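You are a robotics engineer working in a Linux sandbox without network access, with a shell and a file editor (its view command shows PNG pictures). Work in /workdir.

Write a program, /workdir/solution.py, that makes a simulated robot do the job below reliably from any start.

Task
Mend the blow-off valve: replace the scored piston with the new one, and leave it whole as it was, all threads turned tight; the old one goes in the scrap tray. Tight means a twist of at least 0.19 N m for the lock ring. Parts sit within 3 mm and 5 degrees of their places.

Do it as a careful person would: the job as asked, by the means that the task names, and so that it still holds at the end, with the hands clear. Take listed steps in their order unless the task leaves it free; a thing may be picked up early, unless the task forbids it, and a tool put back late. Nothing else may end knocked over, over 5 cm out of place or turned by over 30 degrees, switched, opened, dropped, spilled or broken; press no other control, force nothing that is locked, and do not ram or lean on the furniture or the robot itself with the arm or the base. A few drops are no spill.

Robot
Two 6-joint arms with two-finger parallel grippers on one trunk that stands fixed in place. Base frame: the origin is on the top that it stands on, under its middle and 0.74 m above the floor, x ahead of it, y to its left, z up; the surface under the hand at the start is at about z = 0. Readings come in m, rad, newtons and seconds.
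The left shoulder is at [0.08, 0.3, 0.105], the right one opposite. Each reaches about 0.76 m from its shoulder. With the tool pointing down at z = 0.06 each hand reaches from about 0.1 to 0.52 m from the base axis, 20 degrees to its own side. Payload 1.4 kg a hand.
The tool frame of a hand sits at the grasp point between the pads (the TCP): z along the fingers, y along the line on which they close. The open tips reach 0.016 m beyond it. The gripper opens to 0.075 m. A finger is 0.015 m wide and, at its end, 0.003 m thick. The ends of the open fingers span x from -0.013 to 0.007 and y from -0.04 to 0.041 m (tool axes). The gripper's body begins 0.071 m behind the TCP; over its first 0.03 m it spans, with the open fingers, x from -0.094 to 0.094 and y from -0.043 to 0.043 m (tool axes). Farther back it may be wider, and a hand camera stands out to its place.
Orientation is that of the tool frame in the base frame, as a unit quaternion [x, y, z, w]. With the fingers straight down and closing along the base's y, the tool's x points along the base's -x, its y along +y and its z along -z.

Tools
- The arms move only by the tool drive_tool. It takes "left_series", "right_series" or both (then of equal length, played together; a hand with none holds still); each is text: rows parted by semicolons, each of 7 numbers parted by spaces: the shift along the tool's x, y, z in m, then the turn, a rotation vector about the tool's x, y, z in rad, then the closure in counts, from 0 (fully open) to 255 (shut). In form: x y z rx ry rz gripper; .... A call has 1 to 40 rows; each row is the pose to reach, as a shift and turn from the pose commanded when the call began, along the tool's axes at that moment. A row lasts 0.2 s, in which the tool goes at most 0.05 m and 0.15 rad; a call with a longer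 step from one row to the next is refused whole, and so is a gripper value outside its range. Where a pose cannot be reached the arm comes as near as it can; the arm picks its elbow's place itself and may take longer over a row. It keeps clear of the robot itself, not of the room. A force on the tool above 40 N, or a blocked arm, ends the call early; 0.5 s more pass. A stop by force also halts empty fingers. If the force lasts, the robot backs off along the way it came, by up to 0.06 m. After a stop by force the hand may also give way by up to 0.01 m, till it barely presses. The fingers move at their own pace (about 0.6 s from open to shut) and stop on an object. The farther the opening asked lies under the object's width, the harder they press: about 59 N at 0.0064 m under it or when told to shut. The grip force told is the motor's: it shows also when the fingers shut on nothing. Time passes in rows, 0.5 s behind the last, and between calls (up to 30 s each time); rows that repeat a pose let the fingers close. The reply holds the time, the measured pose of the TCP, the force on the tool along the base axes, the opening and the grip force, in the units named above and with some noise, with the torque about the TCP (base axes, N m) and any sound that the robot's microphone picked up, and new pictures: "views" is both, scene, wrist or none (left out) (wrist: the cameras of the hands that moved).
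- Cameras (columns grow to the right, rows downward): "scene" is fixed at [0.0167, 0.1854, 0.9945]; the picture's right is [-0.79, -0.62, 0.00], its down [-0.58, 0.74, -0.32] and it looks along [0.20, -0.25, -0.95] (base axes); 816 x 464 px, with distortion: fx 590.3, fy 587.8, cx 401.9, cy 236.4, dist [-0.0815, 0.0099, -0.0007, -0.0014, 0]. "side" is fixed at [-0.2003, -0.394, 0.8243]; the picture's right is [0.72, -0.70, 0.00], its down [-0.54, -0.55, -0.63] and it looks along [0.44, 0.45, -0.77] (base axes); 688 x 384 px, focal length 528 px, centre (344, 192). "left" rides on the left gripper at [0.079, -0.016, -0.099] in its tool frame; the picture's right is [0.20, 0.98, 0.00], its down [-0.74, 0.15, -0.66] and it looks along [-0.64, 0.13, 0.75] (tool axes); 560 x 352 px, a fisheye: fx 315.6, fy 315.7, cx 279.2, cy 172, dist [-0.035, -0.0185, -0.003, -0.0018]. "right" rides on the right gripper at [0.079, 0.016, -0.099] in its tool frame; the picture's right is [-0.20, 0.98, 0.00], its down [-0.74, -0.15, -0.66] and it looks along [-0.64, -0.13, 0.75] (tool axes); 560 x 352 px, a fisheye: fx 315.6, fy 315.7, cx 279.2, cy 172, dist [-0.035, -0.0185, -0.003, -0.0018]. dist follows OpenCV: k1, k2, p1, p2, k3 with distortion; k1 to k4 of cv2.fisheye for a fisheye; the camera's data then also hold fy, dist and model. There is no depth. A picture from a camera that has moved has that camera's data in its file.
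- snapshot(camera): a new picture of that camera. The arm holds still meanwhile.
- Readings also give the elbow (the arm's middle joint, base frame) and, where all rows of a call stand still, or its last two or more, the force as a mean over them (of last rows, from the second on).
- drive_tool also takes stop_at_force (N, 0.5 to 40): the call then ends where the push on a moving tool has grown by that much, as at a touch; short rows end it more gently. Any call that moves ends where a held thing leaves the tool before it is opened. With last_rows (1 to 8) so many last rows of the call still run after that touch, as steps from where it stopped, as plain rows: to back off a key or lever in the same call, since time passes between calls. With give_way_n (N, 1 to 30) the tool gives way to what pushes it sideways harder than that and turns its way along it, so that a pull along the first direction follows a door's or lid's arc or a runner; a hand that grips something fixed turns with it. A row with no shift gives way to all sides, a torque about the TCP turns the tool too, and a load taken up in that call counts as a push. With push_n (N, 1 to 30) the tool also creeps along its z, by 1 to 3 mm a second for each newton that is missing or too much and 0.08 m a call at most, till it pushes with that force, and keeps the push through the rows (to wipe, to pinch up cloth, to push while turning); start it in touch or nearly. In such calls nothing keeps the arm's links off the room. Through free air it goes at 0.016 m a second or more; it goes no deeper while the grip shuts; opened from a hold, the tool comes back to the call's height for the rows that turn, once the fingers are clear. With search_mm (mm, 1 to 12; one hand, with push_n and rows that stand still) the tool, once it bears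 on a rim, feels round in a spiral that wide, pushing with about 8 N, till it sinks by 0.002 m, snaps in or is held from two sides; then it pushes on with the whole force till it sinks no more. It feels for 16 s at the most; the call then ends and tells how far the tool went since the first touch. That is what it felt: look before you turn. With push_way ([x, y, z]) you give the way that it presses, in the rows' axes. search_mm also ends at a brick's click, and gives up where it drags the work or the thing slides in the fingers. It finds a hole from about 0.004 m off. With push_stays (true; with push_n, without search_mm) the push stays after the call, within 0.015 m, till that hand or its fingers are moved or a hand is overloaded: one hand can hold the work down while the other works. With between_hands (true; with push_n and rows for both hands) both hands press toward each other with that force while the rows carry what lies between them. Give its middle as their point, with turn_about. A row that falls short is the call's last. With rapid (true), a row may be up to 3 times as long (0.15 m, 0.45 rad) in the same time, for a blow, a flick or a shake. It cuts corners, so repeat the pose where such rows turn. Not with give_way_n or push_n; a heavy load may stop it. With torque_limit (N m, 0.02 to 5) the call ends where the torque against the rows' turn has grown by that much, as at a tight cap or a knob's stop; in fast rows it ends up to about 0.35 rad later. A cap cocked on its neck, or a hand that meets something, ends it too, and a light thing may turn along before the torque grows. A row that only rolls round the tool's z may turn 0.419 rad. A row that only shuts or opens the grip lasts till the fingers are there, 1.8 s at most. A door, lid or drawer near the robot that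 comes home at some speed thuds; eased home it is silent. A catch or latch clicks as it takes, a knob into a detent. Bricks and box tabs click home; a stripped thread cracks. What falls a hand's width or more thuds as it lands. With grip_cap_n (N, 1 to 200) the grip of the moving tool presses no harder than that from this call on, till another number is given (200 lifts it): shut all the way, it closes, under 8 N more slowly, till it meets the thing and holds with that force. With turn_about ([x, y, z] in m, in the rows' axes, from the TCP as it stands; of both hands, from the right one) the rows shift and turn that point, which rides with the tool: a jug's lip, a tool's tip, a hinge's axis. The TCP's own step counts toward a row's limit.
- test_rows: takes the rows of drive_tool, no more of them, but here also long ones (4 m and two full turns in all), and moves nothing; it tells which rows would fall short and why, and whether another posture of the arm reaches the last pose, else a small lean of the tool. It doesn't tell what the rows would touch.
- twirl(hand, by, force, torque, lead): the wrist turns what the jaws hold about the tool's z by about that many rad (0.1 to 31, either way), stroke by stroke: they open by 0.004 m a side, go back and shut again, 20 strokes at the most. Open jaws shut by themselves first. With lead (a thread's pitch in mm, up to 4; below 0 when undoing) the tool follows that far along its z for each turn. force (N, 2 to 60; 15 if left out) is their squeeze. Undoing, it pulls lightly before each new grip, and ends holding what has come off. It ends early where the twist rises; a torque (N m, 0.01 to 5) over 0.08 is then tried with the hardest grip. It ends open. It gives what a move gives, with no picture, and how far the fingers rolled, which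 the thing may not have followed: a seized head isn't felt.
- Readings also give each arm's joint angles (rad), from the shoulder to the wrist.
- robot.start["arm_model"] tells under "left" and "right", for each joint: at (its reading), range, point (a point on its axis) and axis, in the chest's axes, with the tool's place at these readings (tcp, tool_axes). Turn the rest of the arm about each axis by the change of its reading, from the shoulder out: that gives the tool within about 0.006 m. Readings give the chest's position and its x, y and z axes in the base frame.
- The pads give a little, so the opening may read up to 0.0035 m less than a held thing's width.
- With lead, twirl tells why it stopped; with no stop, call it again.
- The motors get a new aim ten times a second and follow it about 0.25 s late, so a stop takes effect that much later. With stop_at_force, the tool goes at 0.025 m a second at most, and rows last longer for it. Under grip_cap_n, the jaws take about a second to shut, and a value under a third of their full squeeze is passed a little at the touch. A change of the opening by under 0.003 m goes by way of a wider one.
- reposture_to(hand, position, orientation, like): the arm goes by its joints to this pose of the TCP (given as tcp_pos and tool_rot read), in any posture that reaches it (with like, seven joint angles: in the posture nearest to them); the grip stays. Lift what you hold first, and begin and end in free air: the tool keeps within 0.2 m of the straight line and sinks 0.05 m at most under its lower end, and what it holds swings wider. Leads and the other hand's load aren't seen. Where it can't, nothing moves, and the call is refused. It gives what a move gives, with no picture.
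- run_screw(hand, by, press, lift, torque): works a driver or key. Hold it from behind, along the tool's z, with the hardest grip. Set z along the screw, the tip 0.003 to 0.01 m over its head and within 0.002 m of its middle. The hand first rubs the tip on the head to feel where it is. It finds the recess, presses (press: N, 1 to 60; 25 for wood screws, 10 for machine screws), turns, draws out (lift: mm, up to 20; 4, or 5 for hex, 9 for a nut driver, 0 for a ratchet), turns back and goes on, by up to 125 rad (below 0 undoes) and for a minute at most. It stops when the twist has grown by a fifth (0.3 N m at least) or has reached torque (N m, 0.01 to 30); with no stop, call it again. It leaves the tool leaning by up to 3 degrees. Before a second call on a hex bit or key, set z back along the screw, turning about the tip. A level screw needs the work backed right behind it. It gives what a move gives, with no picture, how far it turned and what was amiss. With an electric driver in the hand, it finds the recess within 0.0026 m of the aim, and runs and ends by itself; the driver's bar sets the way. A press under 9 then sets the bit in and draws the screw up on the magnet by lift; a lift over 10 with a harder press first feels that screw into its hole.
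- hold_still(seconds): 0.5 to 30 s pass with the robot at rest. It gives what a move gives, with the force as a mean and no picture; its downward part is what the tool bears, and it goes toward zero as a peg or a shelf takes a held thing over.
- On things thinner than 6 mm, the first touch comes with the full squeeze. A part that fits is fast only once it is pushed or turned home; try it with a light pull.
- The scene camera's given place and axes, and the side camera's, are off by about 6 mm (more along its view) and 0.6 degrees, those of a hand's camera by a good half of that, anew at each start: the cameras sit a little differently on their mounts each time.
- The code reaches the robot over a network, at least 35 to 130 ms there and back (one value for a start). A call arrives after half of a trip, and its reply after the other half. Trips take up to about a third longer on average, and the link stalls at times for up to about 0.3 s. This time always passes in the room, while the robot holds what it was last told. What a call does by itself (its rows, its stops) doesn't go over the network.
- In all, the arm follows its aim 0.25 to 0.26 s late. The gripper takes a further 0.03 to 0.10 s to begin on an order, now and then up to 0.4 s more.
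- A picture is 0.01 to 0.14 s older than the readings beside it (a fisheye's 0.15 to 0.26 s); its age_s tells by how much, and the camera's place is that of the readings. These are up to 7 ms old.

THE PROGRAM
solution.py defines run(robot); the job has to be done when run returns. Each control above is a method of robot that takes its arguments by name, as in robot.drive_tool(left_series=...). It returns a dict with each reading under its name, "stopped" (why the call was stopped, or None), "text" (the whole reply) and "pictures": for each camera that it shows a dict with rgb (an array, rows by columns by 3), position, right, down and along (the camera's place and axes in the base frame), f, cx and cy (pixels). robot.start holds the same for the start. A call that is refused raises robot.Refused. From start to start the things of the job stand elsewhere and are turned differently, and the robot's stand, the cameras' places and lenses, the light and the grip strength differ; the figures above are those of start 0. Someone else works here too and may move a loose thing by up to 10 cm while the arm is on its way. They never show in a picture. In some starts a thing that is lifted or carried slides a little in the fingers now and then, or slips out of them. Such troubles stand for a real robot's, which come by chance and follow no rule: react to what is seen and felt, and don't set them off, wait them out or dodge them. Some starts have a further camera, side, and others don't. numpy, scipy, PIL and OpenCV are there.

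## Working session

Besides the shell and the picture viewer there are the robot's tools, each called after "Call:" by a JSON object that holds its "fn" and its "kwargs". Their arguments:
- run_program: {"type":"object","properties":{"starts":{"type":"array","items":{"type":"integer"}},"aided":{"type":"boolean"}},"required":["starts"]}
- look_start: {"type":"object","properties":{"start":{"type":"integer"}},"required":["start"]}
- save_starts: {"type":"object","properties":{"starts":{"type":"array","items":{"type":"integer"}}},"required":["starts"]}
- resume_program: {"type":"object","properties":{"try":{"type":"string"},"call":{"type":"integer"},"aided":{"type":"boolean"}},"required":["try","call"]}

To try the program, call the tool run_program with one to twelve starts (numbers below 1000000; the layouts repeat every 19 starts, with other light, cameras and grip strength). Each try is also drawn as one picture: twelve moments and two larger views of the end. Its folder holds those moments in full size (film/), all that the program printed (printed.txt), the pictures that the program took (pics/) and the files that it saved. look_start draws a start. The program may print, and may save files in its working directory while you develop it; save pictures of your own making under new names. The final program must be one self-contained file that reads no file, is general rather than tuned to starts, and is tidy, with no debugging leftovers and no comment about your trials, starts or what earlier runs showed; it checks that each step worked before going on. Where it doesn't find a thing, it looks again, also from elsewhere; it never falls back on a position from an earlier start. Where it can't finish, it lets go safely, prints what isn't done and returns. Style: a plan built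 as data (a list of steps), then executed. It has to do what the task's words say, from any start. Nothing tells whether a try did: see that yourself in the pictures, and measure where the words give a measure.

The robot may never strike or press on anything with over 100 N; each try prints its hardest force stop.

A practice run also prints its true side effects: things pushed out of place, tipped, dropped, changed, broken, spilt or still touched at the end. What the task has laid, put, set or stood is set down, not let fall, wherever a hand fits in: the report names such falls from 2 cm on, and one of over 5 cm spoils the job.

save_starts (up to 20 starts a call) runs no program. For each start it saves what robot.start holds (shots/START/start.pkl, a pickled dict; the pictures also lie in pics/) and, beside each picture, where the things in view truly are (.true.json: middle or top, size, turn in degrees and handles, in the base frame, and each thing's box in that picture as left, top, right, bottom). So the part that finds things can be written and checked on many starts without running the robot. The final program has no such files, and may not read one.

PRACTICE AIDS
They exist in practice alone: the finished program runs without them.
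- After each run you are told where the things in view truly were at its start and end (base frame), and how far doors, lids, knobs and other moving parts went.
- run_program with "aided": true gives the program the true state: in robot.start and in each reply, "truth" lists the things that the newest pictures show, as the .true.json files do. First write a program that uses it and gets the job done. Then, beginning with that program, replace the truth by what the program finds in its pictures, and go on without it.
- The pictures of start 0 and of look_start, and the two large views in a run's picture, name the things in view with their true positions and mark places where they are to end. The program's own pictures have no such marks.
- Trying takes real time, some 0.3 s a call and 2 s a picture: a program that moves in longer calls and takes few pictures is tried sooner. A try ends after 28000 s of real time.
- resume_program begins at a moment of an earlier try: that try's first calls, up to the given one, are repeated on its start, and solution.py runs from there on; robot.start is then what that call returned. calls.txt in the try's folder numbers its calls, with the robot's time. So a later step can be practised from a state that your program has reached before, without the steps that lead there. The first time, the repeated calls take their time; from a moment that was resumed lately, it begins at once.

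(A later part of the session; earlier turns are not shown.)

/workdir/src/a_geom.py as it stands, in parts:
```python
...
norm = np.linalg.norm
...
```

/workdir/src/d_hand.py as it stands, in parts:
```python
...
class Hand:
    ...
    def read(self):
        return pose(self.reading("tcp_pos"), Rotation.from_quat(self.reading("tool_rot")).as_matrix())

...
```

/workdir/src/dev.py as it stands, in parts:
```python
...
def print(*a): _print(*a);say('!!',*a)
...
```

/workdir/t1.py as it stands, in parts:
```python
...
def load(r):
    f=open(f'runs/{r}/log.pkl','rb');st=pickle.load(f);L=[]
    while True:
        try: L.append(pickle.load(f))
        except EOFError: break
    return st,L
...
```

```bash
cd /workdir && cat src/b_shapes.py src/c_spot.py
```

```text
# ---------------------------------------------------------------- solids, by their visible edges

class Slab:
    """A flat box round the z axis (mm)."""

    def __init__(self, half_x, half_y, low, high, count, levels):
        self.half = np.array([half_x, half_y]) * MM
        self.low, self.high = low * MM, high * MM
        self.count, self.levels = count, np.array(levels) * MM

    def holds(self, P):
        return ((abs(P[..., :2]) < self.half - 0.3 * MM).all(-1)
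                & (P[..., 2] < self.high - 0.3 * MM) & (P[..., 2] > self.low - MM))

    def edges(self, eye):
        corners = np.array([[1, 1], [-1, 1], [-1, -1], [1, -1]]) * self.half
        for z in self.levels:
            for a, b in zip(corners, np.roll(corners, -1, 0)):
                yield line(np.r_[a, z], np.r_[b, z], self.count, 0.04)


class Turned:
    """A solid of revolution (mm). Outline rows, bottom up: radius, height, edge points on that
    circle. `bore` is the radius of a hole through it, `marks` are further visible circles."""

    def __init__(self, outline, bore=0.0, marks=(), at=(0, 0), flank=8):
        self.outline = np.array(outline, float) * [MM, MM, 1]
        self.circles = np.array([*outline, *marks], float) * [MM, MM, 1]
        self.bore, self.at, self.flank = bore * MM, np.r_[at, 0] * MM, flank

    def holds(self, P):
        P = P - self.at
        r, play = np.hypot(P[..., 0], P[..., 1]), 0.2 * MM
        heights = self.outline[:, 1] + 1e-7 * np.arange(len(self.outline))
        wall = np.minimum(*(np.interp(P[..., 2] + d, heights, self.outline[:, 0], 0, 0) for d in (play, -play)))
        return (r < wall - play) & (r >= self.bore + play * (self.bore > 0))

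    def edges(self, eye):
        eye = eye - self.at
        facing, away = np.arctan2(eye[1], eye[0]), max(np.hypot(eye[0], eye[1]), 1e-6)
        for r, z, count in self.circles:
            if count:
                a = facing + np.arange(count) * 2 * np.pi / count
                yield (np.c_[r * np.cos(a), r * np.sin(a), 0 * a + z] + self.at,
                       np.c_[-np.sin(a), np.cos(a), 0 * a])
        for (r0, z0, _), (r1, z1, _) in zip(self.outline, self.outline[1:]):
            if self.flank and z1 - z0 > 4.5 * MM:
                side = np.arccos(np.clip((r0 + (r1 - r0) * (eye[2] - z0) / (z1 - z0)) / away, -1, 1))
                for u in heading(facing + side), heading(facing - side):
                    yield line(self.at + r0 * u + z0 * UP, self.at + r1 * u + z1 * UP, self.flank, 0.12)


class Horn:
    """The valve's outlet, on either side of it: it only hides other edges."""

    def holds(self, P):
        return (abs(abs(P[..., 0]) - 38 * MM) < 15 * MM) & (np.hypot(P[..., 1], P[..., 2] - 32 * MM) < 17 * MM)

    def edges(self, eye):
        return []


def line(a, b, count, inset):
    t = np.linspace(inset, 1 - inset, count)[:, None]
    return a + (b - a) * t, np.tile((b - a) / norm(b - a), (count, 1))


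SIGHT_STEPS = np.r_[np.arange(0.8, 16, 0.8), np.arange(16, 150, 3)] * MM


def all_edges(view, shape, T):
    found = [edge for solid in shape for edge in solid.edges(carry(inv(T), view.eye))]
    return carry(T, np.vstack([e[0] for e in found])), np.vstack([e[1] for e in found]) @ T[:3, :3].T


def in_sight(view, points, bodies):
    toward = view.eye - points
    toward /= norm(toward, axis=1, keepdims=True)
    lines = points[:, None] + toward[:, None] * SIGHT_STEPS[:, None]
    free = np.ones(len(points), bool)
    for shape, T in bodies:
        local = carry(inv(T), lines)
        for solid in shape:
            free &= ~solid.holds(local).any(1)
    return free


def visible_edges(view, shape, T, others=()):
    P, D = all_edges(view, shape, T)
    keep = view.shows(P) & in_sight(view, P, [(shape, T), *others])
    return P[keep], D[keep]


# ---------------------------------------------------------------- fitting edges to a picture

def edge_normals(view, P, D):
    uv = view.project(P)
    along = view.project(P + 1e-4 * D) - uv
    along /= norm(along, axis=1, keepdims=True) + 1e-12
    return uv, np.c_[-along[:, 1], along[:, 0]]


def edge_candidates(view, uv, normals, reach):
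    """Offsets along each normal, and how clear an edge lies there (0 to 1)."""
    s = np.arange(-reach - 1, reach + 1.01, 0.5)
    across = uv[:, None] + normals[:, None] * s[:, None]
    along = np.c_[normals[:, 1], -normals[:, 0]][:, None]
    profile = sum(view.sample(view.image, across + k * along) for k in (-1, 0, 1)) / 3
    slope = norm(profile[:, 2:] - profile[:, :-2], axis=2)
    a, b, c = slope[:, :-2], slope[:, 1:-1], slope[:, 2:]
    peak = (b > a) & (b >= c)
    offsets = s[2:-2] + 0.25 * peak * (a - c) / np.minimum(a - 2 * b + c, -1e-6)
    contrast = b / (profile[:, 2:-2].mean(2) + 25)
    return offsets, peak * np.clip((contrast - 0.04) / 0.16, 0, 1)


def nearest_edges(offsets, clarity, expected, blur):
    weights = clarity * np.exp(-0.5 * ((offsets - expected[:, None]) / blur) ** 2)
    total = weights.sum(1)
    return (weights * offsets).sum(1) / (total + 1e-9), total / (total + 0.15)


def edge_jacobian(view, P, uv, normals, origin):
    g = np.stack([((view.project(P + 1e-5 * e) - uv) * normals).sum(1) / 1e-5 for e in np.eye(3)], 1)
    return np.c_[g, np.cross(P - origin, g)]


def fit_edges(view, edges_at, start, expected, spread, blurs=(4, 2.5, 1.5, 0.9, 0.7)):
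    """Refines the pose `start` of a thing that is expected at `expected`, give or take `spread`.
    Returns the pose, the share of its edges that the picture bears out, and the information."""
    T, prior = start, np.diag(np.asarray(spread, float) ** -2)
    for blur in blurs:
        P, D = edges_at(T)
        if len(P) < 12:
            return T, 0.0, np.zeros((6, 6))
        uv, normals = edge_normals(view, P, D)
        offsets, clarity = edge_candidates(view, uv, normals, np.ceil(2.5 * blur))
        J = edge_jacobian(view, P, uv, normals, T[:3, 3])
        step, pull = np.zeros(6), prior @ gap(expected, T)
        for _ in range(4):
            target, support = nearest_edges(offsets, clarity, J @ step, blur)
            weighted = J.T * support / (1.5 * blur) ** 2
            step = np.linalg.solve(weighted @ J + prior, weighted @ target + pull)
        T = nudge(T, step)
    return T, support.mean(), weighted @ J


def search_edges(view, P, D, reach, turns=(0,), zooms=(1,)):
    """The rigid motion that slides edges over the picture to where they match it best."""
    image = cv2.GaussianBlur(view.rgb.astype(np.float32), (0, 0), 1.3)
    level = 8 * (image.mean(2, keepdims=True) + 25)
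    gx, gy = cv2.Sobel(image, -1, 1, 0) / level, cv2.Sobel(image, -1, 0, 1) / level
    xx, xy, yy = (gx * gx).sum(2), (gx * gy).sum(2), (gy * gy).sum(2)
    maps, rim, blank = [], 40, 0.15
    for a in np.arange(12) * np.pi / 12:
        c, s = np.cos(a), np.sin(a)
        square = np.clip(xx * c * c + 2 * xy * c * s + yy * s * s, 0, xx + yy)
        match = np.clip((np.sqrt(square) - 1.5 * np.sqrt(xx + yy - square)) / 0.1, 0, 1)
        match[view.hidden] = blank
        maps.append(np.pad(match, reach + rim, constant_values=blank))
    middle = P.mean(0)
    ray = middle - view.eye
    best = (-1.0,)
    for angle in turns:
        R = turn(angle * ray / norm(ray))
        for zoom in zooms:
            M = pose(view.eye + ray / zoom - R @ middle, R)
            uv, normals = edge_normals(view, carry(M, P), D @ R.T)
            kinds = np.round(np.arctan2(normals[:, 1], normals[:, 0]) * 12 / np.pi).astype(int) % 12
            uv = np.clip(np.round(uv).astype(int) + rim, 0, view.size + 2 * rim - 1)
            votes = sum(maps[k][v:v + 2 * reach + 1:2, u:u + 2 * reach + 1:2] for (u, v), k in zip(uv, kinds))
            row, column = np.unravel_index(votes.argmax(), votes.shape)
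            if votes[row, column] > best[0]:
                best = votes[row, column], M, 2 * np.array([column, row]) - reach
    _, M, slide = best
    uv = view.project(middle)
    R = turn(np.cross(view.rays(uv), view.rays(uv + slide)))
    return pose(view.eye - R @ view.eye, R) @ M


def fit_shape(view, shape, expected, spread, others=(), reach=0, turns=(0,), zooms=(1,), start=None, **options):
    start = expected if start is None else start
    if reach:
        P, D = all_edges(view, shape, start)
        keep = in_sight(view, P, [(shape, start), *others])
        if keep.sum() >= 12:
            start = search_edges(view, P[keep], D[keep], reach, turns, zooms) @ start
    return fit_edges(view, lambda T: visible_edges(view, shape, T, others), start, expected, spread, **options)


# ---------------------------------------------------------------- finding things by colour and outline

MAT = np.array([0.37, 0.50, 0.39], np.float32)


def tints(view):
    """Masks by colour, once the light has been evened out on the green mat."""
    image = cv2.GaussianBlur(view.rgb.astype(np.float32) / 255, (0, 0), 0.9)
    hue, sat, value = cv2.split(cv2.cvtColor(image, cv2.COLOR_RGB2HSV))
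    green = (abs(hue - 125) < 50) & (sat > 0.13) & (sat < 0.6) & (value > 0.2)
    if green.mean() > 0.02:
        hue, sat, value = cv2.split(cv2.cvtColor(image * MAT / np.median(image[green], 0), cv2.COLOR_RGB2HSV))
    masks = {"mat": (abs(hue - 128) < 35) & (sat > 0.15) & (sat < 0.5) & (value > 0.2),
             "red": (abs(hue - 180) > 162) & (sat > 0.5) & (value > 0.13),
             "yellow": (abs(hue - 47) < 24) & (sat > 0.5) & (value > 0.13),
             "grey": (sat < 0.15) & (value > 0.3),
             "white": (sat < 0.25) & (value > 0.68)}
    masks["dark"] = (value < 0.27) & ~masks["mat"] & ~masks["red"] & ~(masks["yellow"] & (value > 0.2))
    masks["metal"] = ~(masks["mat"] | masks["red"] | masks["yellow"])
    return {name: mask & ~view.hidden for name, mask in masks.items()}


def disc(radius):
    return cv2.getStructuringElement(cv2.MORPH_ELLIPSE, (2 * int(radius) + 1,) * 2)


def patches(view, mask, level, close, thin):
    """The mask as seen from above on a level, with gaps closed and thin things dropped: the
    outline of each patch (m), largest first."""
    cell, corner = 0.002, np.array([-0.1, -0.65])
    x, y = np.meshgrid(np.arange(450) * cell + corner[0], np.arange(650) * cell + corner[1])
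    uv = view.project(np.dstack([x, y, 0 * x + level])).astype(np.float32)
    plan = cv2.remap(mask.astype(np.uint8), uv[..., 0], uv[..., 1], cv2.INTER_NEAREST)
    plan = cv2.morphologyEx(plan, cv2.MORPH_CLOSE, disc(close / cell))
    plan = cv2.morphologyEx(plan, cv2.MORPH_OPEN, np.ones((int(thin / cell) + 1,) * 2, np.uint8))
    outlines = sorted(cv2.findContours(plan, cv2.RETR_EXTERNAL, cv2.CHAIN_APPROX_NONE)[0], key=cv2.contourArea)
    return [(outline[:, 0] * cell + corner).astype(np.float32) for outline in outlines[::-1]]


def oblong(outline):
    """The rectangle round an outline: its pose, with x along the long side, and its two sides."""
    (x, y), sides, angle = cv2.minAreaRect(outline)
    return pose([x, y, 0], turn((angle + 90 * (sides[1] > sides[0])) * DEG * UP)), max(sides), min(sides)


def find_valve(view):
    fits = []
    for outline in patches(view, tints(view)["metal"], 0.01, 0.006, 0.05):
        T, length, breadth = oblong(outline)
        if 0.1 < length < 0.2 and 0.075 < breadth < 0.16 and T[0, 3] > 0.11:
            fits += [fit_shape(view, WHOLE, T @ pose(R=turn(yaw * UP)), [0.02, 0.02, 1e-4, 1e-4, 1e-4, 0.1],
                               reach=12, blurs=(1.5, 1, 0.7, 0.6))
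                     for yaw in np.arange(-2, 3) * 0.12 + np.pi / 2]
    return max([(None, 0.5), *fits], key=lambda fit: fit[1])[0]


def find_tray(view):
    for outline in patches(view, tints(view)["red"], 0.028, 0.006, 0.04):
        T, length, breadth = oblong(outline)
        if 0.115 < length < 0.165 and 0.085 < breadth < 0.135:
            return fit_shape(view, TRAY, T, [0.01, 0.01, 1e-4, 1e-4, 1e-4, 0.05], blurs=(2.5, 1.5, 1))[0]
    return None


def find_leaflet(view):
    """The ends of the leaflet's lower edge."""
    for outline in patches(view, tints(view)["white"], 0, 0.008, 0.006):
        if cv2.contourArea(outline) > 0.015 and 0.22 < outline[:, 0].min() < 0.6:
            corners = cv2.approxPolyDP(cv2.convexHull(outline), 0.01, True)[:, 0]
            sides = [(a, b) for a, b in zip(corners, np.roll(corners, -1, 0)) if abs(a[1] - b[1]) > 0.2 and a[0] + b[0] < 1.3]
            if sides:
                return sorted(min(sides, key=lambda side: side[0][0] + side[1][0]), key=lambda end: end[1])
    return None


def silhouette(view, part, T):
    mask = np.zeros(view.hidden.shape, np.uint8)
    a = np.arange(16) * np.pi / 8
    circles = [view.project(carry(T, np.c_[r * np.cos(a), r * np.sin(a), 0 * a + z])) for r, z in part.outline]
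    for pair in zip(circles, circles[1:]):
        cv2.fillConvexPoly(mask, cv2.convexHull(np.round(16 * np.vstack(pair)).astype(np.int32)), 1, shift=4)
    return mask


def coloured(view, mask, part, T):
    """The share of the part's outline that has its colour, and the share of a seam round it."""
    inside = silhouette(view, part, T)
    seam = cv2.dilate(inside, disc(5)) > cv2.dilate(inside, disc(2))
    inside, seam = (inside > 0) & ~view.hidden, seam & ~view.hidden
    return mask[inside].sum() / max(inside.sum(), 30), mask[seam].sum() / max(seam.sum(), 30)


ON_TABLE = np.array([0.01, 0.01, 0.002, 0.015, 0.015, 1e-3])


def fit_standing(view, part, guess, others):
    scale = view.focal[0] / norm(guess[:3, 3] - view.eye)
    return fit_shape(view, part.shape, guess, ON_TABLE, others, reach=int(scale * part.radius * 0.7) + 2,
                     blurs=(2.5, 1.5, 0.9, 0.7) if view.fisheye else (1.2, 0.7))[:2]


def find_part(view, part, allowed, others=()):
    """The pose of a part that stands on the table at a point that is `allowed`."""
    mask = tints(view)[part.tint]
    count, _, stats, middles = cv2.connectedComponentsWithStats(
        cv2.morphologyEx(mask.astype(np.uint8), cv2.MORPH_OPEN, np.ones((3, 3), np.uint8)))
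    fits = [(0.5, None)]
    for area, middle in zip(stats[1:, 4], middles[1:]):
        if view.rays(middle)[2] < -0.3:
            T = at_height(pose(view.on_level(middle, part.height * (0.8 if part is DOME else 0.45))), 0)
            if allowed(T[:3, 3]) and 0.12 < area / (silhouette(view, part, T).sum() + 1) < 1.8:
                T, support = fit_standing(view, part, T, others)
                share, seam = coloured(view, mask, part, T)
                if share > part.fill and seam < 0.5:
                    fits.append((support, T))
    return max(fits, key=lambda fit: fit[0])[1]


def find_again(view, part, point, others):
    """The pose of a part that should stand near a point."""
    T, support = fit_standing(view, part, pose(point), others)
    if support < (0.48 if coloured(view, tints(view)[part.tint], part, T)[0] > max(part.fill, 0.5) else 0.62):
        T = find_part(view, part, lambda p: norm(p[:2] - point[:2]) < 0.035, others)
    if T is None:
        raise Mishap(f"the {part.name} does not stand where it should")
    return T


def find_hold(view, part, expected, spread, others):
    """Where a part sits in the fingers, in the hand's frame. It may have slid down or swung."""
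    T, support, _ = fit_shape(view, part.shape, expected, spread, others)
    if support < 0.68:
        gripped = expected @ pose(norm(expected[:3, 3]) * UP)
        fits = [fit_shape(view, part.shape, gripped @ pose(-z * UP, turn([0, swing, 0])), [0.003, 0.001, 0.004, 0.01, 0.1, 1e-3], others)
                for z in np.arange(part.grip - 0.004, part.height + 0.018, 0.004) for swing in (0, 0.2, -0.2)]
        slid, better, _ = max(fits, key=lambda fit: fit[1])
        if better > support + 0.1:
            return slid, better
    return T, support
```

```bash
cd /workdir && cat ov.py t1.py ev.py exp10.py; ls runs | tail -30; grep kept runs/016_start20/out.txt
```

```text
"offline helpers on top of src"
import glob,pickle,os,sys
for f in sorted(glob.glob('/workdir/src/[a-z]_*.py')): exec(compile(open(f).read(),f,'exec'))
np.set_printoptions(precision=2,suppress=True,linewidth=200)
def lv(p):
    f=sorted(glob.glob(p if p.startswith('/') or p.startswith('runs') else 'runs/'+p))[0]
    v=View.__new__(View);v.__dict__.update(pickle.load(open(f,'rb')));v.image=cv2.GaussianBlur(v.rgb.astype(np.float32),(0,0),0.7);v.name=os.path.basename(f)[:-4];return v
def crop(v,centre=None,half=90,size=450,draws=(),gain=1.0,gamma=1.0):
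    c=np.array([280,176.]) if centre is None else (v.project(centre) if len(centre)==3 else np.array(centre,float))
    s=size/2/half;sg=-1 if v.fisheye else 1
    M=np.array([[sg*s,0,size/2-sg*s*c[0]],[0,sg*s,size/2-sg*s*c[1]]])
    im=cv2.warpAffine(v.rgb[...,::-1].copy(),M,(size,size),flags=cv2.INTER_CUBIC)
    im=np.clip(255*(im/255.*gain)**gamma,0,255).astype(np.uint8)
    for P,col in draws:
        if len(P)==0: continue
        uv=(v.project(P) if np.shape(P)[1]==3 else np.array(P))@M[:,:2].T+M[:,2]
        for u in uv: cv2.circle(im,(int(u[0]*16),int(u[1]*16)),16,col,-1,cv2.LINE_AA,4)
    cv2.putText(im,getattr(v,'name',''),(3,14),0,0.5,(0,255,255),1)
    return im
def tile(ims,cols,out='v/m.png'):
    ims=list(ims)
    while len(ims)%cols: ims.append(ims[0]*0)
    cv2.imwrite(out,np.vstack([np.hstack(ims[i:i+cols]) for i in range(0,len(ims),cols)]))
def full(v,scale=1,draws=()):
    im=cv2.resize(v.rgb[...,::-1].copy(),None,fx=scale,fy=scale,interpolation=cv2.INTER_CUBIC)
    for P,col in draws:
        if len(P)==0: continue
        for u in ((v.project(P) if np.shape(P)[1]==3 else np.array(P))+.5)*scale-.5: cv2.circle(im,(int(u[0]*16),int(u[1]*16)),14,col,-1,cv2.LINE_AA,4)
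    if v.fisheye: im=im[::-1,::-1].copy()
    cv2.putText(im,getattr(v,'name',''),(3,14),0,0.5,(0,255,255),1)
    return im
import types
def state(p):
    sys.modules.setdefault('<run_path>',types.ModuleType('<run_path>')).__dict__.update(globals())
    return pickle.load(open(sorted(glob.glob('runs/'+p))[0],'rb'))
def dims(make,p0,obs,sig=1.5,blurs=(3,2,1.3,.9,.7,.7),spread=None,fixed=()):
    "make(p)->shape; obs=[(view,T,others,spread)]; fits p (mm) with each pose free within its spread"
    names=list(p0);p=np.array([p0[k] for k in names],float);pp=p.copy();Ts=[o[1] for o in obs];n=len(p)
    sg=np.array([1e-3 if k in fixed else sig for k in names])
    for blur in blurs:
        N=n+6*len(obs);A=np.zeros((N,N));b=np.zeros(N);A[:n,:n]=np.diag(sg**-2);b[:n]=(pp-p)/sg**2;sups=[]
        for i,(v,T0,others,spr) in enumerate(obs):
            T=Ts[i];mk=lambda q:make(**dict(zip(names,q)))
            sh=mk(p);P,D=all_edges(v,sh,T);keep=v.shows(P)&in_sight(v,P,[(sh,T),*others]);P,D=P[keep],D[keep]
            uv,nm=edge_normals(v,P,D);off,cl=edge_candidates(v,uv,nm,np.ceil(2.5*blur))
            t,s=nearest_edges(off,cl,np.zeros(len(P)),blur);sups.append(s.mean())
            J=np.zeros((len(P),N));J[:,n+6*i:n+6*i+6]=edge_jacobian(v,P,uv,nm,T[:3,3])
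            for k in range(n):
                q=p.copy();q[k]+=.01;J[:,k]=((v.project(all_edges(v,mk(q),T)[0][keep])-uv)*nm).sum(1)/.01
            W=J.T*s/(1.5*blur)**2;A+=W@J;b+=W@t
            pr=np.asarray(spr,float)**-2;sl=slice(n+6*i,n+6*i+6);A[sl,sl]+=np.diag(pr);b[sl]+=pr*gap(T0,T)
        x=np.linalg.solve(A,b);p=p+x[:n];Ts=[nudge(T,x[n+6*i:n+6*i+6]) for i,T in enumerate(Ts)]
    sd=np.sqrt(np.diag(np.linalg.inv(A)))[:n]
    print({k:'%.2f±%.2f'%(a,s) for k,a,s in zip(names,p,sd)},np.array(sups))
    return make(**dict(zip(names,p))),Ts
import json
def shot(n,cam='scene'):
    st=pickle.load(open(f'shots/{n}/start.pkl','rb'))
    if cam not in st['pictures']: return None,None
    v=View(st['pictures'][cam]);v.name=f'{n}{cam}'
    t=json.load(open(glob.glob(f'shots/{n}/pics/*{cam}.true.json')[0]));return v,t
def job_of(run,n):
    sys.modules.setdefault('<run_path>',types.ModuleType('<run_path>')).__dict__.update(globals())
    class U(pickle.Unpickler):
        def persistent_load(s,k): return globals()[k]
    return U(open(f'runs/{run}/state_{n}.pkl','rb')).load()[0]
import pickle,sys,numpy as np
def load(r):
    f=open(f'runs/{r}/log.pkl','rb');st=pickle.load(f);L=[]
    while True:
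        try: L.append(pickle.load(f))
        except EOFError: break
    return st,L
if __name__=='__main__':
  for s in (1,7,8,9,13):
    st,L=load(f'011_start{s}')
    print(s,[t for t in st['truth'] if 'ring' in t['name'] and 'spring' not in t['name']])
  st,L=load('011_start7')
  for n,name,kw,r,p in L[352:362]:
    print(n,name,[ (t['centre'],t['yaw']) for t in r.get('truth',[]) if t['name']=='lock ring'])
  print(L[353][3]['text'])
"true events in a run: things that move unheld, or in the hand"
import pickle,sys,glob,numpy as np
from scipy.spatial.transform import Rotation
from t1 import load
np.set_printoptions(precision=1,suppress=True,linewidth=200)
def events(run):
    st,L=load(run);last={t['name']:(0,t) for t in st.get('truth',[]) if 'centre' in t};rel={}
    for n,name,kw,r,p in L:
        r=st={**st,'stopped':None,**r}
        for t in r.get('truth',[]):
            if 'centre' not in t: continue
            k=t['name'];c=np.array(t['centre']);heldby=None
            for h in 'left','right':
                if r[h+'_finger_force']>4 and r[h+'_width']>0.005 and np.linalg.norm(c-r[h+'_tcp_pos'])<0.045 and abs(r[h+'_width']-{'lock ring':.057,'valve dome':.0365,'spring seat':.0273,'piston spring':.0244,'new piston':.0113,'scored piston':.0113}.get(k,1))<.006: heldby=h
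            if heldby:
                R=Rotation.from_quat(r[heldby+'_tool_rot']);q=R.inv().apply(c-r[heldby+'_tcp_pos'])*1e3
                if k in rel and (abs(q[2]-rel[k][0][2])>2.5 or abs(t['tilt']-rel[k][1])>3): print('  ',run,n,'t%.0f'%r['time_s'],'in hand',k,rel[k],'->',q,t['tilt'],'z',c[2])
                rel[k]=(q,t['tilt'])
            else:
                was=rel.pop(k,None)
                if k in last:
                    d=np.linalg.norm(c-last[k][1]['centre'])
                    if d>0.004 or abs(t['tilt']-last[k][1]['tilt'])>4: print('  ',run,last[k][0],n,'t%.0f'%r['time_s'],'DROP' if was else 'MOVED',k,last[k][1]['centre'],last[k][1]['tilt'],'->',t['centre'],t['tilt'],'| tcp',r['left_tcp_pos'],r['right_tcp_pos'])
            last[k]=(n,t)
        if r.get('stopped'): print('  ',run,n,'STOP',r['stopped'][:80])
if __name__=='__main__':
  for a in sys.argv[1:]:
    for d in sorted(glob.glob('runs/'+a)): events(d[5:])
@guarded
def run(robot):
    job,step=restore(robot,'013_start10',163)
    play(job,step,step+1)
011_start7
011_start8
011_start9
012_start7
013_start10
013_start11
013_start12
013_start14
013_start15
013_start16
013_start17
013_start18
013_start2
013_start3
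013_start4
013_start6
014_start10
015_start10
016_start14
016_start15
016_start16
016_start17
016_start19
016_start20
016_start22
016_start24
016_start25
016_start29
016_start30
016_start37
kept 0 
kept 6 
kept 90 
kept 108 
kept 126 
kept 150 
kept 169 
kept 200 
kept 226 
```

```bash
cd /workdir && awk '/^kept 226/,0' runs/016_start20/out.txt | cut -c1-220 | head -80; grep -n "stance" runs/016_start20/out.txt | head -40
```

```text
kept 226 
== 8 put_on spring seat real 750 cpu 22
      stance l spring seat [158.9  85.7  -0. ] r 236 score 1.00 roll 0.0 lean 0.00
      stance l spring seat [261.5 186.3  -1.6] r 231 score 0.82 roll -0.9 lean 0.00
      stance r spring seat [158.9  85.7  -0. ] r 398 score 0.85 roll 1.5 lean 0.00
      stance r spring seat [261.5 186.3  -1.6] r 526 score -1.00 roll 0.0 lean 0.00
      stance l spring seat [261.5 186.3  -1.6] r 231 score 0.82 roll -0.9 lean 0.00
-- pick_up spring seat left
      stance l spring seat [261.5 186.3  -1.6] r 231 score 0.82 roll -0.9 lean 0.00
#227 16 t388 l [100.3 116.2 109.2] tilt [-0.  -0.1] roll -55 F [-0.9, 0.4, -0.7] Tz -0.04 w 46.5 0.2
#228 1 t389 l [100.5 116.5 109.2] tilt [-0.  -0.1] roll -55 F [-0.5, 0.5, 0.2] Tz 0.02 w 49.5 0.0
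      fit spring seat 0.82 [-0.5  0.5 -0.8 -0.3  0.   0. ] at [261.  186.8  -2.4]
      colour spring seat 0.94 0.00
      found spring seat [261.  186.8  -2.4]
      truth spring seat [266 179   8] y-106 t0
#230 2 t390 l [100.6 116.6 109.1] tilt [-0.  -0.1] roll -55 F [-1.6, -0.4, -0.4] Tz 0.0 w 49.5 0.0
#231 12 t393 l [101.7 101.9  36.4] tilt [0.  0.1] roll -52 F [-0.4, -0.3, -0.7] Tz 0.01 w 49.5 0.0
      fit spring seat 0.06 [-3.3  3.3 -0.1 -0.   0.   0. ] at [257.7 190.1  -2.5]
      colour spring seat 0.00 0.00
      found spring seat None
      truth spring seat [280 228   8] y-109 t0
!! put_on (spring seat): the spring seat does not stand where it should
-- recover spring seat
-- free_hand
-- locate spring seat
-- park
#233 40 t402 l [ -0.9 434.4 155.4] tilt [-0.3 -0.1] roll -2 F [1.5, 0.8, -1.7] Tz -0.03 w 49.5 0.1
#234 7 t404 l [-12.8 438.5 155.9] tilt [-0.1  0.1] roll -0 F [0.0, 0.4, -0.3] Tz -0.04 w 49.5 0.0
      fit spring seat 0.83 [ 0.1 -1.6 -0.3  0.  -0.1  0. ] at [273.9 233.1  -0.3]
      colour spring seat 0.95 0.00
      fit spring seat 0.60 [-2.7 -2.5 -0.   0.1  0.1 -0. ] at [447.8 -23.6  -0. ]
      colour spring seat 0.64 0.00
      fit spring seat 0.59 [-2.  -1.1  0.1  0.1  0.  -0. ] at [495.6 -61.1   0.1]
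      colour spring seat 0.54 0.00
      found spring seat [273.9 233.1  -0.3]
      truth spring seat [280 228   8] y-109 t0
      stance l spring seat [158.9  85.7  -0. ] r 236 score 1.00 roll 0.0 lean 0.00
      stance l spring seat [273.9 233.1  -0.3] r 224 score -0.15 roll -0.9 lean 0.00
      stance r spring seat [158.9  85.7  -0. ] r 398 score 0.85 roll 1.5 lean 0.00
      stance r spring seat [273.9 233.1  -0.3] r 575 score -1.00 roll 0.0 lean 0.00
      stance l spring seat [273.9 233.1  -0.3] r 224 score -0.15 roll -0.9 lean 0.00
      stance l spring seat [273.9 233.1  -0.3] r 224 score 0.61 roll -0.3 lean 0.55
      stance r spring seat [273.9 233.1  -0.3] r 575 score -0.51 roll -0.6 lean 0.55
-- pick_up spring seat left
-- park
      stance l spring seat [273.9 233.1  -0.3] r 224 score 0.61 roll -0.3 lean 0.55
   # 236 drive_tool TEXT ["left hand out of reach, approached as far as the arm can: row 24 (row 24: the arm would meet the robot's body; short by 0.012 m and 0.122 rad)"]
!! put_on (spring seat): the left hand fell short
-- recover spring seat
-- free_hand
-- locate spring seat
-- park
#237 27 t418 l [-10.6 433.9 154.3] tilt [ 0.2 -0.1] roll 0 F [0.2, -1.1, -0.5] Tz -0.04 w 49.5 0.1
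#238 6 t419 l [-11.  438.  154.7] tilt [0.3 0.1] roll 0 F [-1.8, -0.5, 0.2] Tz 0.01 w 49.5 0.1
      fit spring seat 0.83 [ 0.2 -1.8 -0.3  0.  -0.1  0. ] at [273.9 233.1  -0.3]
      colour spring seat 0.95 0.00
      fit spring seat 0.60 [-2.8 -2.7 -0.1  0.1  0.1 -0. ] at [447.7 -23.8  -0.1]
      colour spring seat 0.62 0.00
      fit spring seat 0.59 [-1.9 -1.1  0.1  0.1  0.  -0. ] at [495.8 -61.1   0.1]
      colour spring seat 0.54 0.00
      found spring seat [273.9 233.1  -0.3]
      truth spring seat [280 228   8] y-109 t0
      stance l spring seat [158.9  85.7  -0. ] r 236 score 1.00 roll 0.0 lean 0.00
      stance l spring seat [273.9 233.1  -0.3] r 224 score -0.15 roll -0.9 lean 0.00
      stance r spring seat [158.9  85.7  -0. ] r 398 score 0.85 roll 1.5 lean 0.00
      stance r spring seat [273.9 233.1  -0.3] r 575 score -1.00 roll 0.0 lean 0.00
      stance l spring seat [273.9 233.1  -0.3] r 224 score -0.15 roll -0.9 lean 0.00
      stance l spring seat [273.9 233.1  -0.3] r 224 score 0.61 roll -0.3 lean 0.55
      stance r spring seat [273.9 233.1  -0.3] r 575 score -0.51 roll -0.6 lean 0.55
-- pick_up spring seat left
-- park
      stance l spring seat [273.9 233.1  -0.3] r 224 score 0.61 roll -0.3 lean 0.55
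   # 240 drive_tool TEXT ["left hand out of reach, approached as far as the arm can: row 24 (row 24: the arm would meet the robot's body; short by 0.012 m and 0.122 rad)"]
!! put_on (spring seat): the left hand fell short
-- recover spring seat
-- free_hand
-- locate spring seat
-- park
#241 28 t433 l [-11.3 439.8 153.5] tilt [ 0.1 -0.4] roll -0 F [0.0, -0.5, -0.7] Tz -0.04 w 49.5 0.1
      fit spring seat 0.83 [ 0.1 -1.7 -0.3  0.  -0.1  0. ] at [273.9 233.2  -0.3]
123:      stance l lock ring [230. 260.   0.] r 175 score 1.00 roll 0.0 lean -0.03
125:      stance l lock ring [230. 260.   0.] r 175 score 1.00 roll 0.0 lean -0.03
144:      stance l dome [158.9  85.7  -0. ] r 236 score 1.00 roll 0.0 lean 0.00
161:      stance l dome [245. 185.   0.] r 218 score 0.84 roll -0.6 lean -0.00
162:      stance l dome [260. 140.   0.] r 256 score 0.43 roll -0.6 lean -0.00
163:      stance l dome [260. 155.   0.] r 247 score 0.82 roll -0.9 lean -0.00
164:      stance l dome [230. 365.   0.] r 182 score 1.00 roll 0.0 lean -0.00
166:      stance l dome [230. 365.   0.] r 182 score 1.00 roll 0.0 lean -0.00
186:      stance l spring seat [158.9  85.7  -0. ] r 236 score 1.00 roll 0.0 lean 0.00
203:      stance l spring seat [245. 185.   0.] r 218 score 0.82 roll 1.8 lean -0.02
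204:      stance l spring seat [260. 140.   0.] r 256 score 0.33 roll -0.9 lean -0.02
205:      stance l spring seat [260. 155.   0.] r 247 score 0.45 roll 1.8 lean -0.02
206:      stance l spring seat [260. 125.   0.] r 266 score 0.33 roll -0.6 lean -0.02
207:      stance l spring seat [260. 170.   0.] r 238 score 0.68 roll 1.8 lean -0.02
208:      stance l spring seat [260. 110.   0.] r 276 score 0.40 roll -0.6 lean -0.02
209:      stance l spring seat [260. 185.   0.] r 231 score 0.88 roll -0.9 lean -0.02
211:      stance l spring seat [260. 185.   0.] r 231 score 0.88 roll -0.9 lean -0.02
231:      stance l spring [158.9  85.7  -0. ] r 236 score 1.00 roll 0.0 lean 0.00
252:      stance l spring [260. 125.   0.] r 266 score 0.68 roll -0.6 lean 0.01
253:      stance l spring [260. 110.   0.] r 276 score 0.65 roll -0.6 lean 0.01
254:      stance l spring [260.  95.   0.] r 286 score 0.54 roll -0.6 lean 0.01
255:      stance l spring [260.  80.   0.] r 297 score 0.55 roll -0.6 lean 0.01
256:      stance l spring [245.  50.   0.] r 311 score 0.42 roll -0.6 lean 0.01
257:      stance l spring [260.  65.   0.] r 309 score 0.56 roll -0.6 lean 0.01
258:      stance l spring [245. 125.   0.] r 255 score 0.64 roll 0.6 lean 0.01
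259:      stance l spring [245.  35.   0.] r 323 score 0.44 roll -1.5 lean 0.01
260:      stance l spring [245. 110.   0.] r 265 score 0.50 roll 0.6 lean 0.01
261:      stance l spring [245.  80.   0.] r 287 score 0.32 roll 0.9 lean 0.01
262:      stance l spring [260.  50.   0.] r 320 score 0.84 roll -0.6 lean 0.01
263:      stance l spring [245.  95.   0.] r 276 score 0.37 roll 0.6 lean 0.01
264:      stance l spring [245.  65.   0.] r 299 score 0.36 roll -0.3 lean 0.01
265:      stance l spring [245. 140.   0.] r 245 score 0.48 roll 1.5 lean 0.01
266:      stance l spring [245.  20.   0.] r 336 score 0.55 roll -1.8 lean 0.01
267:      stance l spring [260.  35.   0.] r 332 score 0.82 roll -1.5 lean 0.01
268:      stance l spring [200. 185.   0.] r 181 score 0.60 roll -0.3 lean 0.01
269:      stance l spring [245.   5.   0.] r 348 score 0.86 roll -0.3 lean 0.01
271:      stance l spring [245.   5.   0.] r 348 score 0.86 roll -0.3 lean 0.01
290:      stance l scored piston [158.9  85.7  -0. ] r 236 score 1.00 roll 0.0 lean 0.00
291:      stance l scored piston [ 143.4 -104.8    4. ] r 413 score 1.00 roll 0.0 lean 0.00
292:      stance r scored piston [158.9  85.7  -0. ] r 398 score 1.00 roll 0.0 lean 0.00
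```

```bash
cd /workdir && awk '/^== 5/,/^== 6/' runs/016_start29/out.txt | cut -c1-220
```

```text
== 5 scrap scored piston real 554 cpu 13
      stance l scored piston [308.3  75.9   0. ] r 335 score 1.00 roll 0.0 lean 0.00
      stance l scored piston [ 291.5 -112.6    4. ] r 473 score 0.84 roll 1.5 lean 0.00
      stance r scored piston [308.3  75.9   0. ] r 451 score 0.82 roll -1.8 lean 0.00
      stance r scored piston [ 291.5 -112.6    4. ] r 298 score 1.00 roll 0.0 lean 0.00
-- take_off scored piston left
      stance l scored piston [308.3  75.9   0. ] r 335 score 1.00 roll 0.0 lean 0.00
#139 20 t268 l [ -0.8   1.1 121.9] tilt [-0.   0.1] roll -0 F [-1.8, 0.5, -1.1] Tz -0.03 w 46.2 0.1
#140 1 t269 l [ -0.2  -0.3 123.3] tilt [ 0.1 -0.1] roll -0 F [6.8, -5.9, 3.1] Tz -0.09 w 37.4 0.7
      fit valve 0.80 [ 0.1 -1.2 -0.1 -0.1 -0.1 -0.1] at 
#142 9 t272 l [-0.7  1.6 81.5] tilt [0.1 0.1] roll 0 F [1.4, -1.7, 0.2] Tz -0.01 w 33.0 0.1
      fit valve 0.79 [ 0.2  0.9 -0.4 -0.1  0.1 -0.1] at 
-- grip scored piston
#144 1 {'grip_cap_n': 35} t274 l [-1.1 -0.  82.7] tilt [0.2 0.1] roll 0 F [-1.5, 2.8, -0.2] Tz 0.06 w 10.9 29.7
      truth scored piston [315  80  57] y-90 t0
      fit scored piston 0.44 [ 1.5  0.  -1.3  0.   0.9  0. ] at [ 0.8  0.  51.4]
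      hold [ 2.4  0.3 45.9] lean 2.2
      fit valve 0.79 [-0.6 -0.4  0.3  0.1  0.   0.1] at 
#146 9 t277 l [  3.5  -3.1 120.7] tilt [-1.1  1. ] roll 0 F [-1.5, 2.4, -1.5] Tz -0.01 w 10.9 35.5 part [ 1.  -0.5 74.9]
      truth scored piston [318  77  95] y-90 t2
      fit scored piston 0.79 [-1.7 -0.9  2.1 -0.2  0.1 -0. ] at [ 0.7 -0.5 48.1]
      hold [ 0.7 -0.5 48.1] lean 2.1
      fit valve 0.79 [ 0.1  0.5  0.3  0.1 -0.1  0.2] at 
-- set_down
      stance l scored piston [ 291.5 -112.6    4. ] r 473 score 0.82 roll -1.8 lean -0.04
#148 36 t285 l [ -20.3 -189.1   86.7] tilt [1.7 0.9] roll -103 F [-4.1, 10.6, -5.3] Tz 0.0 w 10.9 35.6 part [ -18.4 -187.6   38.7]
      truth scored piston [ 296 -108   59] y148 t3
      fit scored piston 0.74 [-1.9 -0.8  2.4 -0.3 -0.2 -0. ] at [ 0.5 -0.5 48.3]
      hold [ 0.5 -0.5 48.3] lean 2.4
      fit ? 0.83 [-0.3 -3.9 -1.4 -0.2 -0.5 -0.4] at [ 291.2 -116.5   -1.4]
#150 5 t287 l [ -19.7 -189.9   59.5] tilt [2.  1.1] roll -103 F [1.4, -5.4, 2.0] Tz -0.02 w 10.9 35.9 part [ -17.6 -188.4   11.2]
-- touch_down
#151 8 t289 l [ -20.4 -189.6   58.6] tilt [2.6 0.7] roll -103 F [-5.1, 12.9, -2.0] Tz -0.06 w 10.9 35.7 part [ -17.8 -188.5   10.4]
#152 2 t290 l [ -18.6 -190.5   63.3] tilt [2.6 0.7] roll -103 F [-1.7, 3.6, -2.1] Tz 0.01 w 10.9 35.5 part [ -16.  -189.4   15.1]
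-- release
#153 1 t292 l [ -18.  -192.2   65. ] tilt [2.7 0.3] roll -103 F [-1.6, 2.8, -0.5] Tz -0.04 w 33.0 0.2
#154 5 t293 l [ -16.5 -193.8  104.5] tilt [ 3.7 -1.5] roll -103 F [2.2, -4.4, 0.9] Tz 0.01 w 33.0 0.1
      fit scored piston 0.64 [ 4.3  1.3 -4.   0.1  0.9  0. ] at [ 296.6 -112.1   11.1]
      colour scored piston 0.91 0.06
      found scored piston [ 296.6 -112.1   11.1]
      truth scored piston [ 302 -108   31] y148 t0
      fit ? 0.80 [ 1.1 -2.3 -1.3 -0.3 -0.8 -0.3] at [ 292.6 -114.9   -1.3]
kept 155 
== 6 put_on new piston real 614 cpu 16
```

```bash
cd /workdir && cat a3.py; python3 - <<'E'
from t1 import load
import numpy as np
np.set_printoptions(precision=4,suppress=True,linewidth=200)
st,L=load('016_start29')
for n,name,kw,r,p in L[146:155]:
    print(n,name,r.get('left_tcp_pos'),r.get('left_joint angles'),r.get('left_wrist_force'))
    if name=='drive_tool':
        for row in kw['left_series'].split(';')[-9:]: print('      ',row)
    print('    ',[ (t['centre'],t['tilt']) for t in r.get('truth',[]) if t['name']=='scored piston'])
E
```

```text
exec(open('ov.py').read())
from t1 import load
np.set_printoptions(precision=3)
def trace(run,hand):
    st,L=load(run)
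    chest=pose(st["chest position"],np.array(st["chest axes"]).T);ch=Chain(st['arm_model'][hand],chest)
    rd=lambda r:pose(r[hand+'_tcp_pos'],Rotation.from_quat(r[hand+'_tool_rot']).as_matrix())
    cmd=rd(st);out=[]
    for n,name,kw,r,p in L:
        if name=='drive_tool' and hand+'_series' in kw:
            row=np.array(kw[hand+'_series'].split(';')[-1].split(),float)
            cmd=cmd@pose(row[:3],turn(row[3:6]))
            bad=r['stopped'] or 'out of reach' in r['text']
            if bad: cmd=rd(r)
            out.append((n,ch.inverse(cmd),np.array(r[hand+'_joint angles'])[ch.used],gap(cmd,rd(r)),bool(bad),r[hand+'_ft_torque'],r[hand+'_wrist_force']))
    return out
if __name__=='__main__':
  for n,qc,q,g,bad,tq,F in trace('013_start15','left'):
    if q[3]>1.37 or bad: print(n,qc,q,(g*np.r_[[1e3]*3,[57.3]*3]).round(1),bad,tq,F)
147 snapshot None None None
     [([0.318, 0.077, 0.095], 2)]
148 drive_tool [0.2886, -0.1194, 0.0876] [1.166, 0.803, 0.0, 0.853, 1.438, 1.578, -1.691] [-4.1, 10.6, -5.3]
       -0.10937 -0.15719 -0.03076 -0.13767 -0.16025 2.12062 255
       -0.10913 -0.15656 -0.00920 -0.11015 -0.10891 2.12202 255
       -0.10889 -0.15593 0.01237 -0.08261 -0.05758 2.12247 255
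       -0.10865 -0.15531 0.03394 -0.05506 -0.00627 2.12196 255
       -0.10691 -0.16004 0.03662 -0.05892 0.02105 2.15362 255
       -0.10990 -0.15176 0.03191 -0.05220 -0.02654 2.09825 255
       -0.10779 -0.15767 0.03529 -0.05698 0.00735 2.13778 255
       -0.10907 -0.15412 0.03327 -0.05410 -0.01305 2.11405 255
       -0.10865 -0.15531 0.03394 -0.05506 -0.00627 2.12196 255
     [([0.296, -0.108, 0.059], 3)]
149 snapshot None None None
     [([0.296, -0.108, 0.059], 3)]
150 drive_tool [0.2894, -0.1205, 0.0604] [1.168, 0.794, 0.0, 0.979, 1.321, 1.583, -1.689] [1.4, -5.4, 2.0]
       0.00009 -0.00010 0.00739 0.00027 0.00197 -0.00020 255
       0.00018 -0.00021 0.01478 0.00055 0.00395 -0.00039 255
       0.00027 -0.00031 0.02216 0.00082 0.00592 -0.00059 255
       0.00036 -0.00041 0.02955 0.00110 0.00790 -0.00078 255
       0.00036 -0.00041 0.02955 0.00110 0.00790 -0.00078 255
     [([0.296, -0.108, 0.032], 3)]
151 drive_tool [0.2887, -0.1203, 0.0596] [1.171, 0.777, 0.0, 1.014, 1.293, 1.59, -1.691] [-5.1, 12.9, -2.0]
       -0.00008 -0.00015 0.00324 0.00000 -0.00000 -0.00000 255
       -0.00016 -0.00030 0.00648 0.00000 -0.00000 -0.00000 255
       -0.00024 -0.00044 0.00973 0.00000 -0.00000 -0.00000 255
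       -0.00532 0.00054 0.01216 0.01736 0.01306 0.03241 255
       0.00354 -0.00124 0.00788 -0.01304 -0.00979 -0.02413 255
       -0.00277 0.00006 0.01095 0.00868 0.00653 0.01617 255
       0.00102 -0.00071 0.00912 -0.00434 -0.00326 -0.00806 255
       -0.00024 -0.00044 0.00973 0.00000 -0.00000 -0.00000 255
     [([0.296, -0.109, 0.032], 3)]
152 drive_tool [0.2905, -0.1211, 0.0643] [1.168, 0.787, 0.0, 0.979, 1.319, 1.59, -1.689] [-1.7, 3.6, -2.1]
       0.00023 0.00042 -0.00910 -0.00000 0.00000 0.00000 255
       0.00023 0.00042 -0.00910 -0.00000 0.00000 0.00000 255
     [([0.297, -0.11, 0.035], 3)]
153 drive_tool [0.2911, -0.1227, 0.066] [1.168, 0.791, 0.0, 0.965, 1.325, 1.59, -1.691] [-1.6, 2.8, -0.5]
       0.00000 0.00000 0.00000 0.00000 0.00000 0.00000 142
     [([0.302, -0.108, 0.031], 0)]
154 drive_tool [0.2925, -0.1239, 0.1059] [1.168, 0.775, 0.0, 0.838, 1.429, 1.593, -1.693] [2.2, -4.4, 0.9]
       0.00035 0.00109 -0.01065 -0.00989 0.00285 0.00066 142
       0.00071 0.00219 -0.02129 -0.01979 0.00570 0.00132 142
       0.00106 0.00328 -0.03194 -0.02968 0.00855 0.00198 142
       0.00141 0.00438 -0.04259 -0.03958 0.01140 0.00263 142
       0.00141 0.00438 -0.04259 -0.03958 0.01140 0.00263 142
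     [([0.302, -0.108, 0.031], 0)]
155 snapshot None None None
     [([0.302, -0.108, 0.031], 0)]
```

```bash
cd /workdir && cat > a8.py <<'E'
import re,glob,sys,numpy as np
rows=[]
for f in sorted(glob.glob('runs/%s/out.txt'%sys.argv[1])):
    L=open(f).read().split('\n');ctx=None
    for i,l in enumerate(L):
        if l.startswith('=='): step=l.split(' real')[0][3:]
        if l.startswith('-- set_down') or l.startswith('-- lower_in'): ctx=l[3:11]
        if l.startswith('-- touch_down'):
            j=i+1;mv=[]
            while not L[j].startswith(('--','      fit','      truth','!!','kept')):
                m=re.match(r'#(\d+) (\d+) t\d+ (\w) \[([^\]]*)\].*part \[([^\]]*)\]',L[j])
                if m: mv.append((int(m[1]),int(m[2]),np.array(m[4].split(),float),np.array(m[5].split(),float)))
                j+=1
            if len(mv)>=2 and mv[-1][1]<=2:
                print(f.split('/')[1],step,ctx,mv[-1][0],'n',len(mv)-1,'part z %.1f'%mv[-2][3][2],'ease dz %.1f dxy %.1f'%(mv[-1][2][2]-mv[-2][2][2],np.linalg.norm((mv[-1][2]-mv[-2][2])[:2])))
                rows.append((ctx,mv[-1][2][2]-mv[-2][2][2]))
for c in set(r[0] for r in rows):
    print(c,np.percentile([r[1] for r in rows if r[0]==c],[0,10,50,75,90,95,100]))
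E
python3 a8.py '016_*' | awk '$(NF-2)>1.5 || /^(set_down|lower_in)/'
```

```text
016_start15 5 scrap scored piston set_down 154 n 1 part z 9.0 ease dz 2.6 dxy 0.6
016_start16 6 put_on new piston lower_in 210 n 4 part z 33.6 ease dz 2.9 dxy 0.4
016_start16 6 put_on new piston lower_in 214 n 1 part z 30.9 ease dz 1.6 dxy 0.2
016_start20 4 lay_aside spring set_down 147 n 2 part z -3.1 ease dz 2.3 dxy 0.9
016_start24 5 scrap scored piston set_down 157 n 2 part z 6.9 ease dz 2.9 dxy 0.8
016_start29 5 scrap scored piston set_down 152 n 1 part z 10.4 ease dz 4.7 dxy 2.0
set_down [0.    0.1   0.3   0.4   1.41  2.315 4.7  ]
lower_in [-0.1  0.   0.2  0.5  0.8  1.1  2.9]
```

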